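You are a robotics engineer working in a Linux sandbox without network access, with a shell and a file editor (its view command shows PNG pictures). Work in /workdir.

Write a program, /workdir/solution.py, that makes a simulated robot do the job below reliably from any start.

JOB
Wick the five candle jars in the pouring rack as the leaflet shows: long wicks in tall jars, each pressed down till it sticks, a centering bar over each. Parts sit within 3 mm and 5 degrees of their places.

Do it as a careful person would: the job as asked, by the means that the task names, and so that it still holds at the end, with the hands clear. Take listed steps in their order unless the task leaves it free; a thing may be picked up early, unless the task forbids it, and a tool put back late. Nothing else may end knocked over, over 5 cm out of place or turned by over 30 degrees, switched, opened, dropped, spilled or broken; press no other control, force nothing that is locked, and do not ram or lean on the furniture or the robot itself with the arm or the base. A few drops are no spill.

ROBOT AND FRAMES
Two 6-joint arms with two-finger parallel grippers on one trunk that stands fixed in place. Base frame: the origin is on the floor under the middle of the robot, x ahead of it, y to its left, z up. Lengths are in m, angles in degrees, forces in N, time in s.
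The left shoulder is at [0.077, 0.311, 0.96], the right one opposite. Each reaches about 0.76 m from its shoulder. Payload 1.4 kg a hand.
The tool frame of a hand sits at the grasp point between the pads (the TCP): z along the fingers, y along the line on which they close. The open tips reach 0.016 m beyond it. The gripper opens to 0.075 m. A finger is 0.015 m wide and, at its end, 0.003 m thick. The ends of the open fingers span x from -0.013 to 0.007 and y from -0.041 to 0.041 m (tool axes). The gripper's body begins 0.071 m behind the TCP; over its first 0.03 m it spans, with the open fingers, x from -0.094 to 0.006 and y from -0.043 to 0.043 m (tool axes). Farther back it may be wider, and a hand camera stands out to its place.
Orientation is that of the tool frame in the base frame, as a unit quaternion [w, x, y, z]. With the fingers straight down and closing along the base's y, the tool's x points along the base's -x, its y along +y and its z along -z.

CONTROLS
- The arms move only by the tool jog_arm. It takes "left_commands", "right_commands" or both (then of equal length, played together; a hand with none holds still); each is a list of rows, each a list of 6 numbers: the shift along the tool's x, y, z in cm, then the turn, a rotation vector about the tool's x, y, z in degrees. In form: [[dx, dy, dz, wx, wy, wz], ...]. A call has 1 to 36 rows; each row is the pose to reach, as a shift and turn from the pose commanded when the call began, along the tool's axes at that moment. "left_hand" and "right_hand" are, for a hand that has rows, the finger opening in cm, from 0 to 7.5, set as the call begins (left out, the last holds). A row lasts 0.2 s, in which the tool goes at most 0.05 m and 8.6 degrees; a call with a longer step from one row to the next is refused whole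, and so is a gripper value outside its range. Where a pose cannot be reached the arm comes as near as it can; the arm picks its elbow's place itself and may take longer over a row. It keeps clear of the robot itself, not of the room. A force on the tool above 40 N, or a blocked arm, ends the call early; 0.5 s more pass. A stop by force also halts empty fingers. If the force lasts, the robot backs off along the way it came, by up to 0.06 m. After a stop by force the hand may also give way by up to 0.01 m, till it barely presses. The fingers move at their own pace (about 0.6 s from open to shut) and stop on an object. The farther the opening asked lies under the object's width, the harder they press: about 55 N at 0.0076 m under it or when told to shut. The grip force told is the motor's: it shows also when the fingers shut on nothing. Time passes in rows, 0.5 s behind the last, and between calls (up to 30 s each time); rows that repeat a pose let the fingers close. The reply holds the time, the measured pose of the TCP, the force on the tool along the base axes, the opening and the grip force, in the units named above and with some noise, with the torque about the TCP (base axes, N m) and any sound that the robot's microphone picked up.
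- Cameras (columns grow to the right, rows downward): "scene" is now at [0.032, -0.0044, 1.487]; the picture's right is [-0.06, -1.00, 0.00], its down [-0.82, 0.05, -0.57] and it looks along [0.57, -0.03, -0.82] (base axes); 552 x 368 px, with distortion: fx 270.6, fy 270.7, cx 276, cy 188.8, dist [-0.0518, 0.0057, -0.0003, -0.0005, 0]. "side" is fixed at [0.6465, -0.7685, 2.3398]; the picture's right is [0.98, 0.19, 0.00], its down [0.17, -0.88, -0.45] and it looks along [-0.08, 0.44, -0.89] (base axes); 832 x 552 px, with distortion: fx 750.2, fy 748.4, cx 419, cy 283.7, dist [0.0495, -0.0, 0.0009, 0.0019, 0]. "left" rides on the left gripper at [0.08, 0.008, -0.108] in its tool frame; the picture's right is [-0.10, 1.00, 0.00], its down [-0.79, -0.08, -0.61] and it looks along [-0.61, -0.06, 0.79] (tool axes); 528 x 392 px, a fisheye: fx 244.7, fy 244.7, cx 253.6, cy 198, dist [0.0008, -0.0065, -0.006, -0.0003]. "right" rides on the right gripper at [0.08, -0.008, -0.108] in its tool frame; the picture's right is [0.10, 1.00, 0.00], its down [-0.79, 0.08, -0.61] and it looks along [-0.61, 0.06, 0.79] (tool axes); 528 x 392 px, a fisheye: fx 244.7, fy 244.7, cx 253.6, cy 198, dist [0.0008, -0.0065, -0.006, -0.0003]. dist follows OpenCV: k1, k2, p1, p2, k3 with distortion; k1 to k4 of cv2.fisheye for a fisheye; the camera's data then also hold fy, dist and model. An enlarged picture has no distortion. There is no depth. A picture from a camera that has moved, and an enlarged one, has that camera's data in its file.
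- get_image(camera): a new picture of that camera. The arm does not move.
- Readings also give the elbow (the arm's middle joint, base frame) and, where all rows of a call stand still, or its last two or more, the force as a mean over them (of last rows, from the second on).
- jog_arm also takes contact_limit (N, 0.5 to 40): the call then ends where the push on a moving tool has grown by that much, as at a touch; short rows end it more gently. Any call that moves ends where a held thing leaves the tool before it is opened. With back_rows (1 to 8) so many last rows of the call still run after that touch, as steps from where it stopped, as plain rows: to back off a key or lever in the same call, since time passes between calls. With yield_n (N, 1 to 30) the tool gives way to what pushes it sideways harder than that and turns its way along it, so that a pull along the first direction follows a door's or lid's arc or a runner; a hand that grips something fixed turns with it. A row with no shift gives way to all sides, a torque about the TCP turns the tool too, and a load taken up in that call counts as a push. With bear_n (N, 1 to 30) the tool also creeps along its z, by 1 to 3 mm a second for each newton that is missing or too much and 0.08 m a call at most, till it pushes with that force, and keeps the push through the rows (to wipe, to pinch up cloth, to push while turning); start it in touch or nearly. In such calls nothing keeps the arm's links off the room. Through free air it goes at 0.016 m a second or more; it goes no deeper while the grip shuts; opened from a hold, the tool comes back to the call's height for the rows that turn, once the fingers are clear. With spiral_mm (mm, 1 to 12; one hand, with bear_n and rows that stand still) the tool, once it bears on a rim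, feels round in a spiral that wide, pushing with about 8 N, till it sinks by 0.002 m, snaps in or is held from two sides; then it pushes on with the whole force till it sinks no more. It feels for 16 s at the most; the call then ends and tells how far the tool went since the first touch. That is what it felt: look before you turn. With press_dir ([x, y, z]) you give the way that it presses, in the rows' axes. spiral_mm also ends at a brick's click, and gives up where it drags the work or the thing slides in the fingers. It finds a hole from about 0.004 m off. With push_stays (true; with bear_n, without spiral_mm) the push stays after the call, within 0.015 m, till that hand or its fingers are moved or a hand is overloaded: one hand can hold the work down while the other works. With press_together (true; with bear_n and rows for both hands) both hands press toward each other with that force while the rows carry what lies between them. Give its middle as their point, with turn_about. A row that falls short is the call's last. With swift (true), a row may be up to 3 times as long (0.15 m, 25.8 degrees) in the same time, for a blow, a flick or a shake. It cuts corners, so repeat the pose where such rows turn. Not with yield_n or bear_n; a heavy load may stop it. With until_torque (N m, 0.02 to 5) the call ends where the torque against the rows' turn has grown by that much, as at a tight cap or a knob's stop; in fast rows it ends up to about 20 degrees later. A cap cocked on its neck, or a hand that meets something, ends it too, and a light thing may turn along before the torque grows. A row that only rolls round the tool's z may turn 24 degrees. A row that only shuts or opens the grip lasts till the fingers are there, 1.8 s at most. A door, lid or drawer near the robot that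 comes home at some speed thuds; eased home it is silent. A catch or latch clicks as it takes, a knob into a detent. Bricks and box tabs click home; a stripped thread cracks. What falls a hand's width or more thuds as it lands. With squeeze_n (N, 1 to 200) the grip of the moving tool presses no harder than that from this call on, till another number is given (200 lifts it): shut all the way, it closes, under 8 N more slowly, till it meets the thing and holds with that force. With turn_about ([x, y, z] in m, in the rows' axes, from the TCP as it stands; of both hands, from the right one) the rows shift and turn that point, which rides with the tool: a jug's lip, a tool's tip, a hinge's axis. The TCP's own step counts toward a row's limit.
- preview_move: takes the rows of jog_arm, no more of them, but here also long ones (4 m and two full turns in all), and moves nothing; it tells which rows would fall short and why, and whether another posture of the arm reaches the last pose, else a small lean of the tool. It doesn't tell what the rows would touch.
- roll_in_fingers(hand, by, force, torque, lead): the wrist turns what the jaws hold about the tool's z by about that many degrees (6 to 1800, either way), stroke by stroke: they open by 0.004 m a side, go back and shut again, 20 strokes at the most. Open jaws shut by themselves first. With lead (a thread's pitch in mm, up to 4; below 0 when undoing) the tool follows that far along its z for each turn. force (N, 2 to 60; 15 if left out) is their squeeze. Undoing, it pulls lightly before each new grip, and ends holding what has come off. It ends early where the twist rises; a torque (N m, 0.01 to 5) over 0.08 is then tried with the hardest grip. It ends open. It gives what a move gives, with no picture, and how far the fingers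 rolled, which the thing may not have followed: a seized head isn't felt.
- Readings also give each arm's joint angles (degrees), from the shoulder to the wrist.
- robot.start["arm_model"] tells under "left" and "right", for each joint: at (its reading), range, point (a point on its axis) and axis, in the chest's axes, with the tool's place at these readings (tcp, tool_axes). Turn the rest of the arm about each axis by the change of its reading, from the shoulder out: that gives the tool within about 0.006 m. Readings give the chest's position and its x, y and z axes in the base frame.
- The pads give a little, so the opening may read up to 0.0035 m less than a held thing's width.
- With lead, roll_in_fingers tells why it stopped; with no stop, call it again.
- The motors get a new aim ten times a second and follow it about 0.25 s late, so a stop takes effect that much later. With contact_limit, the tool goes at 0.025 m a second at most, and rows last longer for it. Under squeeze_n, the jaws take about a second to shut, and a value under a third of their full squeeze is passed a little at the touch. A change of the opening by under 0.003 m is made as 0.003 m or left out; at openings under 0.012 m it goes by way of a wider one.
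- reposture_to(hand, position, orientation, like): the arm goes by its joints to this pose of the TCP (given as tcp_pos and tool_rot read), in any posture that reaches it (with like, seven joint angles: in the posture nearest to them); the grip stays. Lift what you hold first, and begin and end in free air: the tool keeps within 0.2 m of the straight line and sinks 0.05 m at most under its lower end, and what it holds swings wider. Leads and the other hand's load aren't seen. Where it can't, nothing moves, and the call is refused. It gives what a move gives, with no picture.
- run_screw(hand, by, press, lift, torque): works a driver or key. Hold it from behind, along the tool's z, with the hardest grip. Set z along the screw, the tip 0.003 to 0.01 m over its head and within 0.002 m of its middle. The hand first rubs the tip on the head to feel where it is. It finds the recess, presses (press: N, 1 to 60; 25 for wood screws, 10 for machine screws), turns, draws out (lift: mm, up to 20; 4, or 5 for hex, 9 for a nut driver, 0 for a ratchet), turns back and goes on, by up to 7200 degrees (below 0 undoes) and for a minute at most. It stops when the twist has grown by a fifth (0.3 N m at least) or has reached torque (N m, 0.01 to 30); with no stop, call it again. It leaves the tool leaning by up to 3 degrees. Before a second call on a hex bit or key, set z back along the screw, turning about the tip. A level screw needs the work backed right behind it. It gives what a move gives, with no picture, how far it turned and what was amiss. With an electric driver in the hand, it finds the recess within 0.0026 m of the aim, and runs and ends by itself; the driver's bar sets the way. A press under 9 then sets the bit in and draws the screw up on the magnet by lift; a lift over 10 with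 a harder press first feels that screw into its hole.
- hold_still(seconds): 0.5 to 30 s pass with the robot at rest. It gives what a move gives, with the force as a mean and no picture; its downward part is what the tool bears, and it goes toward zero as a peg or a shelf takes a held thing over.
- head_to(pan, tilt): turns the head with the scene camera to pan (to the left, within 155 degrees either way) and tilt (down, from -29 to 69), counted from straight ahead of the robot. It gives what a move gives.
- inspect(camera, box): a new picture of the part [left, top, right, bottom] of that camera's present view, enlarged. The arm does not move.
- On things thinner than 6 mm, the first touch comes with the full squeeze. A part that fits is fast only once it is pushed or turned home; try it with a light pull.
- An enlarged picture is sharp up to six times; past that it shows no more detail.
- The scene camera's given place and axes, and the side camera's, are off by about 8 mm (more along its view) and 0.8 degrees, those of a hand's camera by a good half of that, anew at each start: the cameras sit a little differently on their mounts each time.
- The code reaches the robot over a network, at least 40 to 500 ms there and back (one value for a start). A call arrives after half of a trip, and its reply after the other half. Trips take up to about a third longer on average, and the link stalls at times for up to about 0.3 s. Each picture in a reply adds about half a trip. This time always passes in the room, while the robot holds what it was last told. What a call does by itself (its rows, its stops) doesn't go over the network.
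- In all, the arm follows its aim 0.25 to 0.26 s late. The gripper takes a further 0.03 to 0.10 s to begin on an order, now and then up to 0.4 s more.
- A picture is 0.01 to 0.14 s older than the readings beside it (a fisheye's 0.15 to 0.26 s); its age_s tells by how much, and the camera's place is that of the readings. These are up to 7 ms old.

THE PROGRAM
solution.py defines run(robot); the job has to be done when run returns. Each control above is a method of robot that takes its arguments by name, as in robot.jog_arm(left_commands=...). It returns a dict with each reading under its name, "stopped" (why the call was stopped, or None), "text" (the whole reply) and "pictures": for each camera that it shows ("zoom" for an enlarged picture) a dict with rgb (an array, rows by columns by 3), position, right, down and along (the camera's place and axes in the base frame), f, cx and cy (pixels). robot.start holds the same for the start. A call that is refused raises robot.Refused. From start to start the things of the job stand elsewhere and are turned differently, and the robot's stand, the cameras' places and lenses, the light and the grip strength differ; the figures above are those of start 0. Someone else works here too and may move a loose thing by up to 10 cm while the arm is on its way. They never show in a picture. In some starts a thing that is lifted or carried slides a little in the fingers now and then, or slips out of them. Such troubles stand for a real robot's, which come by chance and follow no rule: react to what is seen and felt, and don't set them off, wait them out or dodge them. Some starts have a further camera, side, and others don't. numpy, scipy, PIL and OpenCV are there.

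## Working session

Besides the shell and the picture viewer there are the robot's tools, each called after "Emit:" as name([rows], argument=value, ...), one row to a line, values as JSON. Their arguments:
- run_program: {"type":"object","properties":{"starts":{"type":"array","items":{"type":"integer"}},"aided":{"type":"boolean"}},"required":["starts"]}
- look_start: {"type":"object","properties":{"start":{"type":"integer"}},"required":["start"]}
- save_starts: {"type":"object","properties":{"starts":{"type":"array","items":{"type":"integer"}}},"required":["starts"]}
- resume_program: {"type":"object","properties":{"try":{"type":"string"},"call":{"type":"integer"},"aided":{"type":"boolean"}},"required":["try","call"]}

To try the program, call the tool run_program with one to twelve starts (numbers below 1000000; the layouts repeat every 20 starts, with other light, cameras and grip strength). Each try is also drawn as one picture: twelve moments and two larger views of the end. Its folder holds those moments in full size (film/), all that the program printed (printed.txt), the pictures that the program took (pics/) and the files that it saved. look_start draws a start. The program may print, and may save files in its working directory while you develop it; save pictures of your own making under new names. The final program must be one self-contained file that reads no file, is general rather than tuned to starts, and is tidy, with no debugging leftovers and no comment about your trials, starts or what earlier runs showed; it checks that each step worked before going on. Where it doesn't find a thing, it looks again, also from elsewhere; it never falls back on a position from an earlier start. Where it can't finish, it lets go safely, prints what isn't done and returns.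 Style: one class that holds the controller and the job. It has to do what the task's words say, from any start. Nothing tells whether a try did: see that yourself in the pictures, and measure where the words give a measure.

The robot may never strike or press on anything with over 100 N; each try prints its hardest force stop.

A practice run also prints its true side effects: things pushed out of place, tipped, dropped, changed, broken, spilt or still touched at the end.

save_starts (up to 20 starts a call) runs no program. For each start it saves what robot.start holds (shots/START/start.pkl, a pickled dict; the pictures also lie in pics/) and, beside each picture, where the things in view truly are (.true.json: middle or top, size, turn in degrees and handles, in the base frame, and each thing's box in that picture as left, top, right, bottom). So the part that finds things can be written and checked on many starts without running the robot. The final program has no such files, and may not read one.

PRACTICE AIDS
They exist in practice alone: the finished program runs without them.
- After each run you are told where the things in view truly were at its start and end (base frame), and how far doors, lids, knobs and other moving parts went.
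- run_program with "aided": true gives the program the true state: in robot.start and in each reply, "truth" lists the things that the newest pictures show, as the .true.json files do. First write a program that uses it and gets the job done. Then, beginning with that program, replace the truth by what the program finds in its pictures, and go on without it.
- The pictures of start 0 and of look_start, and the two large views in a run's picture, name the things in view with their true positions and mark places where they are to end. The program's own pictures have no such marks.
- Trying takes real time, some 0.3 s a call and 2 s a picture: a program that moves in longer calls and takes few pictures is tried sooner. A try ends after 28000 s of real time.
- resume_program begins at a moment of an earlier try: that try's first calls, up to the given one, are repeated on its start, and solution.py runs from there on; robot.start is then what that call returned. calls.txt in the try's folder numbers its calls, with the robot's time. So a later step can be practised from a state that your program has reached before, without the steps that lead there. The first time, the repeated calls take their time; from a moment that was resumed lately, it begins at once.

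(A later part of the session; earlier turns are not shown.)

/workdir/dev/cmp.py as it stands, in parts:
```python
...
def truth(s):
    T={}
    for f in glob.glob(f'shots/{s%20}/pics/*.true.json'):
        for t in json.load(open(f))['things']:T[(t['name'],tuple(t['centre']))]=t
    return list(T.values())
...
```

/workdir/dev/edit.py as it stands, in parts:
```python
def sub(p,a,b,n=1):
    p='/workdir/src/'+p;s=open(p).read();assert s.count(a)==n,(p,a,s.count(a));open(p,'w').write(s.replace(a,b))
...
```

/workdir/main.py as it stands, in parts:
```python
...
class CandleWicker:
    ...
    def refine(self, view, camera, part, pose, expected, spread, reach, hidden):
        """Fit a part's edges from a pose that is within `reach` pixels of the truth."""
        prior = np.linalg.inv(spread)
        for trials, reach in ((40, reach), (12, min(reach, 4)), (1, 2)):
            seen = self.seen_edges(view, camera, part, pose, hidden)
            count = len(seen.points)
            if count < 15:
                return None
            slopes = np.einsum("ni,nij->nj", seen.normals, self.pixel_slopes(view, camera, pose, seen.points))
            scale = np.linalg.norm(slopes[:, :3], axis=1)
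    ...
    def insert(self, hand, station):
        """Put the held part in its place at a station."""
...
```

```bash
cd /workdir; cat src/e_move.py src/g_plan.py
```

```text
    # ------------------------------------------------------------ moving

    def jog(self, hand, commands, **options):
        """Send an arm through commanded poses. Returns why it stopped early, or None."""
        arm = self.arms[hand]
        for first in range(0, len(commands), 24):
            batch, into = commands[first:first + 24], inverse(arm.command)
            rows = [(twist_between(np.eye(4), into @ pose) / np.repeat([0.01, DEG], 3)).tolist()
                    for pose in batch]
            self.reply = self.robot.jog_arm(**{f"{hand}_commands": rows}, **options)
            for side in HANDS:
                self.note_motion(side, self.reading(side))
                self.arms[side].opening = self.reply[f"{side}_width"]
            arm.command, self.unrest = batch[-1], 0.35
            heard = self.reply["text"].partition("heard:")[2]
            self.sounds += [sound for sound in (SNAP, POP) if sound in heard]
            if self.reply["stopped"]:
                for each in self.arms.values():
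                    each.command = each.reading
                return self.reply["stopped"]
        return None

    def set_opening(self, hand, opening, **options):
        opening = min(opening, 0.075)
        if opening == 0 or abs(opening - self.arms[hand].opening) > 1.5 * MM:
            self.jog(hand, [self.arms[hand].command], **{f"{hand}_hand": 100 * opening}, **options)

    def reading_for(self, hand, tool):
        """What the arm has to read for its tool to be truly at this pose."""
        reading = tool
        for _ in range(3):
            reading = reading @ inverse(self.true_tool(hand, reading)[0]) @ tool
        return reading

    def command_for(self, hand, tool, push=0.0):
        """The command that brings the soft arm to a tool pose, pressing down with `push` N."""
        arm, reading = self.arms[hand], self.reading_for(hand, tool)
        joints = backward(arm, reading[None])[0][0]
        nominal, points, axes = forward(arm, joints)
        force = UP * ((arm.holding.weight if arm.holding else 0) - push)
        torques = (np.cross(nominal[:3, 3] - points, force) * axes).sum(1)
        return forward(arm, joints + torques / STIFFNESS)[0] @ inverse(nominal) @ reading

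    def follow(self, hand, commands):
        """Send an arm through commands that should neither stop it nor cost it its load."""
        stopped = self.jog(hand, commands)
        self.check_grip(hand)
        if stopped:
            raise RuntimeError(f"the {hand} arm was stopped: {stopped}")

    def steer(self, hand, tool, push=0.0, pace=0.012, rest=0):
        """Move straight to a nearby tool pose. Returns the twist by which it was missed."""
        arm = self.arms[hand]
        command = nudged(self.command_for(hand, tool, push), arm.trim)
        self.follow(hand, between(arm.command, command, pace, 4 * DEG) + [command] * rest)
        return twist_between(self.where(hand), tool)

    def trim_by(self, hand, miss, gains):
        """Add a share of a miss to the correction for the joints' friction."""
        trim = self.arms[hand].trim + miss * gains
        self.arms[hand].trim = np.r_[capped(trim[:3], 0.012), capped(trim[3:], 2 * DEG)]

    def align(self, hand, tool, within, height):
        """Steer to a tool pose until the hand is within the given distances of it."""
        for grace in 1.15 ** np.arange(10):
            miss = self.steer(hand, tool)
            aside, off, askew = np.linalg.norm(miss[:2]), abs(miss[2]), np.linalg.norm(miss[3:])
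            if max(aside / within, off / height, askew / (0.8 * DEG)) < grace and max(aside, off) < 4 * MM:
                return
            self.trim_by(hand, miss, np.repeat([0.8 if aside > 1.5 * MM else 0.5,
                                                0.7 * (off > 0.7 * height),
                                                0.6 * (askew > 0.5 * DEG)], [2, 1, 3]) / grace ** 0.5)
        raise RuntimeError(f"the {hand} hand doesn't get to its place")

    def check_grip(self, hand):
        arm = self.arms[hand]
        part = arm.holding
        if part is not None and arm.opening < max(arm.held_width - 4 * MM, 0.6 * MM):
            self.attach(part, None)
            arm.holding, self.fallen = None, part
            raise RuntimeError(f"the {part.name} slipped out of the {hand} hand")

    def joints_for(self, hand, tools):
        """Joint angles for a stack of true tool poses, and how much room the limits leave."""
        arm = self.arms[hand]
        own = self.state[arm.states]
        joints, bend = backward(arm, shifted(tools, -own[BASE][:3]))
        read = joints - own[OFFSET]
        room = np.minimum(read - arm.limits[:, 0], arm.limits[:, 1] - read).min(1)
        return joints, np.minimum(room, (bend - LEAST_BEND) / 2)

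    def arm_balls(self, hand, tool):
        """Balls (x, y, z, radius) that cover an arm with its tool at this pose."""
        points = forward(self.arms[hand], self.joints_for(hand, tool[None])[0][0])[1]
        links = np.vstack([np.linspace(points[k], points[k + 1], 4) for k in (1, 2, 3)])
        return np.vstack([np.c_[links, np.full(len(links), 0.055)],
                          np.c_[carry(tool, HAND_BALLS[:, :3]), HAND_BALLS[:, 3]]])

    def gap_to_other_arm(self, hand, tools, others=None):
        """How far the arm stays from the other one, as it stands or at the given tool poses."""
        other = OTHER[hand]
        theirs = np.vstack([self.arm_balls(other, tool) for tool in others or [self.where(other)]])
        own = np.array([self.arm_balls(hand, tool) for tool in tools])
        return (np.linalg.norm(own[:, :, None, :3] - theirs[:, :3], axis=3)
                - own[:, :, None, 3] - theirs[:, 3]).min(axis=(1, 2))

    def obstacles(self, but=()):
        """Surface points of all known things, save the given and the held ones."""
        return np.vstack([np.zeros((0, 3))] + [
            self.outline_of(part) for part in self.parts
            if part.parent not in HANDS and not any(part is other for other in but)])

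    def room_gaps(self, points, farthest):
        """How far points stay above the bench, and from what stands behind it and the robot's body.

        Nothing is taken to stand close behind `farthest`, the x of a place that is known to be free.
        """
        floor, back = BOARD, 0.57 if self.rack is None else self.where(self.rack)[0, 3] + 0.07
        if self.board is not None:
            pose = self.where(self.board)
            over = (np.abs(carry(inverse(pose), points)[..., :2]) < np.array(BOARD_HALF) + 2 * MM).all(-1)
            floor, back = np.where(over, BOARD, TABLE), pose[0, 3] + BOARD_HALF[0] + 0.02
        (x, y, z), shoulder = np.moveaxis(points, -1, 0), self.arms["left"].points[0]
        return z - floor, np.min([max(back, farthest + 0.043) + 0.2 * (z - BOARD) - x,
                                  np.maximum(x - STAND_FRONT, z - STAND_TOP),
                                  np.hypot(x - shoulder[0], np.abs(y) - shoulder[1]) - SHOULDER_RADIUS], axis=0)

    def path_gaps(self, hand, path, obstacles):
        """How far the hand, and what it holds, stay from everything at each pose of a path."""
        arm = self.arms[hand]
        points, gaps = hand_corners(arm.opening), hand_gaps(path, arm.opening, obstacles, 0.03)
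        if arm.holding is not None:
            load = carry(arm.holding.pose, arm.holding.skin)
            points = np.vstack([points, load])
            gaps = np.minimum(gaps, cKDTree(obstacles).query(carry(path, load))[0].min(1) - 3 * MM)
        above, around = self.room_gaps(carry(path, points), path[[0, -1], 0, 3].max() + 0.007)
        return np.minimum(gaps, np.minimum(above, around).min(1))

    def tool_at(self, hand, joints):
        arm = self.arms[hand]
        return shifted(forward(arm, joints)[0], self.state[arm.states[BASE]][:3])

    def within_reach(self, hand, tools):
        """The poses, changed where need be so that no joint comes to its end."""
        arm = self.arms[hand]
        low, high = (arm.limits + [2 * DEG, -2 * DEG]).T + self.state[arm.states[OFFSET]]
        return np.array([tool if room > 2 * DEG else self.tool_at(hand, np.clip(joints, low, high))
                         for tool, joints, room in zip(tools, *self.joints_for(hand, tools))])

    def plan_path(self, hand, goal, start=None):
        """The lowest free way to a tool pose, as legs up, across and down; none if there is no way."""
        start, obstacles = self.where(hand) if start is None else start, self.obstacles()
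        ends = np.array([start, goal])
        joints = self.joints_for(hand, ends)[0]
        count = int(max(np.abs(joints[1] - joints[0]).max() / (2 * DEG),
                        np.linalg.norm(goal[:3, 3] - start[:3, 3]) / 0.008)) + 2
        sweep = np.array([start, *(self.tool_at(hand, angles) for angles in np.linspace(*joints, count)[1:-1]), goal])
        end_gaps = np.minimum(self.path_gaps(hand, ends, obstacles) - 1.5 * MM, 0.016)
        best = (-0.008, [])
        for height in np.arange(0, 0.22, 0.015) + min(start[2, 3], goal[2, 3]):
            across = sweep.copy()
            across[:, 2, 3] = np.maximum(np.linspace(start[2, 3], goal[2, 3], count), height)
            moved = np.abs(across - sweep)[:, 2, 3] > MM
            if moved.any():
                across[moved] = self.within_reach(hand, across[moved])
            legs = [between(start, across[0], 0.008, 2 * DEG), list(across),
                    between(across[-1], goal, 0.008, 2 * DEG)]
            path = np.array(sum(legs, []))
            away = np.linalg.norm((path[:, None, :3, 3] - ends[:, :3, 3])[..., :2], axis=2)
            away += 0.2 * np.linalg.norm(path[:, None, :3, :3] - ends[:, :3, :3], axis=(2, 3))
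            wanted = np.minimum((end_gaps + 0.4 * away).min(1), 0.016)
            spare = (self.path_gaps(hand, path, obstacles) - wanted).min()
            best = max(best, (spare, legs), key=lambda option: option[0])
            if spare >= 0:
                break
        return best[1]

    def way_home(self, hand, start=None):
        """The legs by which a hand gets back to its own side, well above everything."""
        side = 1 if hand == "left" else -1
        return self.plan_path(hand, tool_frame([0.29, side * 0.44, BOARD + 0.22], side * 20 * DEG, 0), start)

    def park(self, hand):
        """Take a hand home; the other one first, if it is in the way."""
        if self.gap_to_other_arm(hand, waypoints(self.way_home(hand), self.where(hand))).min() < 0.01:
            self.run_legs(OTHER[hand], self.way_home(OTHER[hand]))
        self.run_legs(hand, self.way_home(hand))

    def travel(self, hand, goal):
        """Go to a tool pose by a free way. The other arm is parked if that crosses its own way home."""
        other, legs = OTHER[hand], self.plan_path(hand, goal)
        theirs = waypoints(self.way_home(other), self.where(other))
        if legs and self.gap_to_other_arm(hand, waypoints(legs, shifted(goal, -UP * PICK_RISE)), theirs).min() < 0.02:
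            self.park(other)
            legs = self.plan_path(hand, goal)
        self.run_legs(hand, legs)

    def travel_to_best(self, hand, tools, scores):
        """Go to the best of some tool poses that has a free way to it. Returns its index, or None."""
        for index in np.argsort(-scores)[:8]:
            if self.plan_path(hand, tools[index]):
                self.travel(hand, tools[index])
                return index
        return None

    def run_legs(self, hand, legs):
        arm = self.arms[hand]
        if not legs:
            raise RuntimeError(f"there is no free way for the {hand} hand")
        for leg in legs:
            if any(extent(twist_between(self.where(hand), leg[-1])) > (5 * MM, 1.5 * DEG)):
                self.recall_command(hand)
                commands = [arm.command]
                for tool in leg[2:-1:3] + leg[-1:]:
                    commands += between(commands[-1], self.command_for(hand, tool),
                                        0.03 if arm.holding else 0.042, 7.5 * DEG)
                arm.trim = np.zeros(6)
                self.follow(hand, commands[1:] + commands[-1:])
        self.recall_command(hand)

    def recall_command(self, hand):
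        """The robot never tells its command; in free air, that is off the readings by friction alone."""
        arm = self.arms[hand]
        drift = twist_between(arm.command, self.command_for(hand, self.where(hand)))
        friction = np.r_[capped(drift[:3], 7 * MM), capped(drift[3:], 0.9 * DEG)]
        arm.command = nudged(arm.command, drift - 0.8 * friction)

    def back_off(self, hand):
        """Raise open fingers from whatever lies between them."""
        tool = self.where(hand)
        if tool[2, 3] < BOARD + 0.15:
            self.steer(hand, self.within_reach(hand, shifted(tool[None], PICK_RISE * way_out(tool)))[0])

    def vantages(self, hand, target, distances, leans, height=0.0):
        """Free tool poses from which the camera sees a point clear of the fingers."""
        arm = self.arms[hand]
        sight = np.array([-np.sin(14 * DEG), 0, np.cos(14 * DEG)])
        tools = np.array([tool_frame(target, heading, lean * DEG) @ frame(-arm.mount[:3, 3] - distance * sight)
                          for heading in np.arange(24) * 15 * DEG for lean in leans for distance in distances])
        tools = tools[(self.joints_for(hand, tools)[1] > 6 * DEG) & (tools[:, 2, 3] > BOARD + height)]
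        above, around = self.room_gaps(carry(tools, hand_corners(0.075)), target[0])
        free = np.minimum(np.minimum(above, around).min(1), hand_gaps(tools, 0.075, self.obstacles(), 0.03))
        return tools[free > 0.018]

    # ------------------------------------------------------------ planning

    def rate_holds(self, hand, part, pose, tools, opening, rise, obstacles):
        """For each grip: the cost of holding the part with it at `pose`, and the tool's pose."""
        options = (pose @ symmetries(part))[None] @ tools[:, None]
        flat = options.reshape(-1, 4, 4)
        cost = np.full(len(flat), np.inf)
        index = np.nonzero(flat[:, 2, 2] < -np.cos(75 * DEG))[0]
        room = np.minimum(self.joints_for(hand, flat[index])[1],
                          self.joints_for(hand, shifted(flat[index], UP * rise))[1])
        held = part.parent in HANDS     # then its grip may have turned out a little unlike the plan
        grace, fine = 2 * MM * held, room > 2.5 * DEG * (not held)
        index, room = index[fine], room[fine]
        corners = hand_corners(opening)
        above, around = self.room_gaps(carry(flat[index], corners), pose[0, 3])
        tips = corners[:, 2] > 0
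        gap = np.minimum(above[:, ~tips].min(1), around.min(1))
        fine = (above[:, tips].min(1) > 1.2 * MM - 2 * grace) & (gap > 3 * MM - grace)
        index, room = index[fine], room[fine]
        gap = np.minimum(gap[fine], hand_gaps(flat[index], opening, obstacles, 0.016))
        arm, lean = self.arms[hand], np.arccos(-flat[index, 2, 2].clip(-1, 1))
        unseen = hidden_by_stand((flat[index] @ arm.mount)[:, :3, 3], pose[:3, 3] - [0.015, 0, 0])
        across = np.abs(np.arctan2(*(pose[:3, 3] - arm.points[0])[1::-1]))
        cost[index] = np.where(gap > 2.5 * MM - grace, 0, np.inf) + (
            2 * np.maximum(1 - room / (12 * DEG), 0) ** 2 + 5 * np.maximum(1 - gap / 0.016, 0) ** 3
            + (lean / (50 * DEG)) ** 2 + 2 * unseen + max(across / DEG - 60, 0) / 8)
        for side, tool in self.mishaps:
            change = np.abs(flat - tool)[:, :3]
            cost += 1.5 * (side == hand) * (change[..., :3].max((1, 2)) < 0.4) * (change[..., 3].max(1) < 0.03)
        cost = cost.reshape(options.shape[:2])
        best = cost.argmin(1)
        return cost.min(1), options[np.arange(len(best)), best]

    def holds(self, part, pose, rise, without=None):
        """For each hand and kind of grip, the costs and tool poses of `rate_holds`."""
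        obstacles = self.obstacles(but=[part, without])
        return {(hand, number): self.rate_holds(hand, part, pose, way.tools, way.width + OPEN_BY,
                                                rise, obstacles)
                for hand in HANDS for number, way in enumerate(part.grips)}

    @staticmethod
    def best_move(part, first, second):
        """The cheapest way to take a part with one of the first holds to one of the second."""
        (hand, number), total = min(((key, first[key][0] + second[key][0] + part.grips[key[1]].cost)
                                     for key in first), key=lambda option: option[1].min())
        best = total.argmin()
        return SimpleNamespace(part=part, cost=total[best], hand=hand, width=part.grips[number].width,
                               tool=first[hand, number][1][best], stop=None)

    def free_spots(self, part, count):
        """Places on the board with room to put a part down, the handiest first."""
        grid = np.array(list(itertools.product(np.linspace(-1, 1, 12), np.linspace(-1, 1, 30), [0])))
        spots = carry(self.where(self.board), grid * (np.r_[BOARD_HALF, 0] - 0.04))
        others = self.obstacles(but=[part, self.board])
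        room = cKDTree(others[:, :2]).query(spots[:, :2])[0] - np.abs(part.skin[:, :2]).max()
        reach = np.max([np.linalg.norm((spots - arm.points[0])[:, :2], axis=1)
                        for arm in self.arms.values()], axis=0)
        score = np.minimum(room, 0.045) - 0.25 * np.maximum(reach - 0.45, 0)
        chosen = []
        for spot in spots[np.argsort(-score)][room[np.argsort(-score)] > 0.012]:
            if len(chosen) < count and all(np.linalg.norm(spot - other) > 0.045 for other in chosen):
                chosen.append(spot)
        return chosen

    def laid_down(self, part, attitude):
        """Poses in which a part could be put down on the board, turned as `attitude`."""
        upright = attitude[2, 2] > 0.999
        yaws = [0] if upright and part.round else np.arange(0, 180 if upright else 360, 22.5) * DEG
        return [resting(part, turn(UP * yaw) @ attitude, spot) for spot in self.free_spots(part, 5) for yaw in yaws]

    def plan_stop(self, part, there=None):
        """The cheapest move of a part to a free place on the board, on its way to one of the holds `there`.

        It is put down upright if it can be. Else it is put down less far turned, at a place
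        from which it can be turned on; it may be let go a little early, to tip the rest of the way.
        """
        here, best = self.holds(part, self.where(part), PICK_RISE), None
        for roll in ROLLS[part.kind]:
            further = roll - tilt_of(self.where(part)) / DEG
            if further > 45 or (best is not None and np.isfinite(best.cost)):
                break
            onward = {}
            for short in EARLY_RELEASE[part.kind] if further < -45 else (0,):
                for stop in self.laid_down(part, turn([(roll + short) * DEG, 0, 0])):
                    halfway = self.holds(part, stop, PICK_RISE)
                    after = self.holds(part, settled(part, stop), PICK_RISE) if short else halfway
                    rest = STOP_COST + short / 15 + (self.best_move(part, after, there).cost if there else 0)
                    move = self.best_move(part, here, halfway)
                    move.cost, move.stop = move.cost + rest, stop
                    best = move if best is None or move.cost < best.cost else best
                    for key, (cost, _) in halfway.items():
                        onward[key] = (np.minimum(onward.get(key, [np.inf])[0], cost + rest), None)
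            there = onward
        return best

    def plan_move(self, kind, station):
        """The next move that brings a part to a station: straight there, or to the board first.

        If there is none, the move takes another part out of the way.
        """
        goal, rise = self.place_of(kind, station), self.way_in(kind, station) + 0.02
        parts, strays = self.spares(kind, station), self.strays(station)
        for stray in strays:
            if len(strays) == 1 and any(stray is part for part in parts):
                parts = strays
            elif np.isfinite((move := self.plan_stop(stray)).cost):
                return move
        ends = [self.holds(part, goal, rise) for part in parts]
        moves = [self.best_move(part, self.holds(part, self.where(part), PICK_RISE), there)
                 for part, there in zip(parts, ends)]
        reachable = any(np.isfinite(cost).any() for cost, _ in ends[0].values())
        for part, there in zip(parts, ends):
            if reachable and min(move.cost for move in moves) > STOP_COST + 1 + 2 * (len(moves) > len(parts)):
                moves.append(self.plan_stop(part, there))
        best = min(moves, key=lambda move: move.cost)
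        if np.isfinite(best.cost):
            return best
        for part in parts:
            for other in self.blockers(part, *((self.where(part), PICK_RISE) if reachable else (goal, rise))):
                if np.isfinite((move := self.plan_stop(other)).cost):
                    return move
        self.lose(parts[0])     # it may have been misjudged: find it anew
        raise RuntimeError(f"no hand can bring a {parts[0].name} to its place")

    def blockers(self, part, pose, rise):
        """The loose parts that cost most of the ways to hold a part at a pose, the worst first."""
        def ways(without):
            return sum(np.isfinite(cost).sum() for cost, _ in self.holds(part, pose, rise, without).values())

        now = ways(None)
        gains = [(ways(other) - now, other) for other in self.loose_parts()
                 if other is not part and np.linalg.norm((self.where(other) - pose)[:3, 3]) < 0.15]
        return [other for gain, other in sorted(gains, key=lambda option: -option[0]) if gain > 0.2 * now]

    def spares(self, kind, station):
        """The loose parts that would do for a station."""
        return [part for part in self.loose_parts() if part.name == name_of(kind, LEAFLET_ORDER[station])]

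    def strays(self, station):
        """The loose parts that lie in or on a station, the highest first."""
        middle = carry(self.where(self.rack), ring_seat(station))
        return sorted((part for part in self.loose_parts()
                       if np.linalg.norm((self.outline_of(part) - middle)[:, :2], axis=1).min() < RING_MOUTH),
                      key=lambda part: -self.outline_of(part)[:, 2].max())

    @staticmethod
    def seat(kind, station):
        """Where a part of this kind belongs, in the frame of the rack."""
        height = {"jar": 0, "wick": RECESS_FLOOR, "bar": JAR_HEIGHT[LEAFLET_ORDER[station]] - BAR_UNDERSIDE}
        return level_frame(ring_seat(station) + UP * (RACK_PLATE + height[kind]), np.pi / 2)

    @staticmethod
    def way_in(kind, station):
        """How far a part goes down from where it first meets its seat."""
        size = LEAFLET_ORDER[station]
        return {"jar": RING_TOP - RACK_PLATE, "wick": JAR_HEIGHT[size] - RECESS_FLOOR,
                "bar": WICK_HEIGHT[size] + RECESS_FLOOR - JAR_HEIGHT[size]}[kind]

    def place_of(self, kind, station, rise=0.0):
        """The world pose of a part that is `rise` above its seat, going by what carries it."""
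        pose, placed = shifted(self.where(self.rack) @ self.seat(kind, station), UP * rise), self.stations[station]
        if kind == "wick":
            pose[:2, 3] = self.where(placed["jar"])[:2, 3]
        if kind == "bar":
            wick = self.where(placed["wick"])
            along = min(pose[2, 3] + BAR_UNDERSIDE - wick[2, 3], placed["wick"].height)
            pose[:2, 3] = carry(wick, UP * along)[:2]
        return pose

    def seat_error(self, part, station):
        """How far a part is shifted, and turned, from its place at a station."""
        seat = self.where(self.rack) @ self.seat(part.kind, station)
        return extent(twist_between(seat @ nearest_spin(part, inverse(seat) @ self.where(part)), self.where(part)))

    def has_entered(self, part, station):
        """Whether a part is so near its place at a station that it needn't be lifted again."""
        return all(self.seat_error(part, station) < (6 * MM, 25 * DEG if part.kind == "bar" else 6 * DEG))
```

```bash
cd /workdir; python - <<'E'
import sys;sys.path.insert(0,'dev')
from edit import *
sub('c_filter.py','''"""Fit a part's edges from a pose that is within `reach` pixels of the truth."""''','''"""Fit a part's edges from a pose that is off by `reach` pixels at most."""''')
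E
bash dev/mk.sh; cp main.py solution.py; cp main.py dev/solution_027.py; python -c "import solution"; grep -c "dev logging" solution.py
```

```text
0
```

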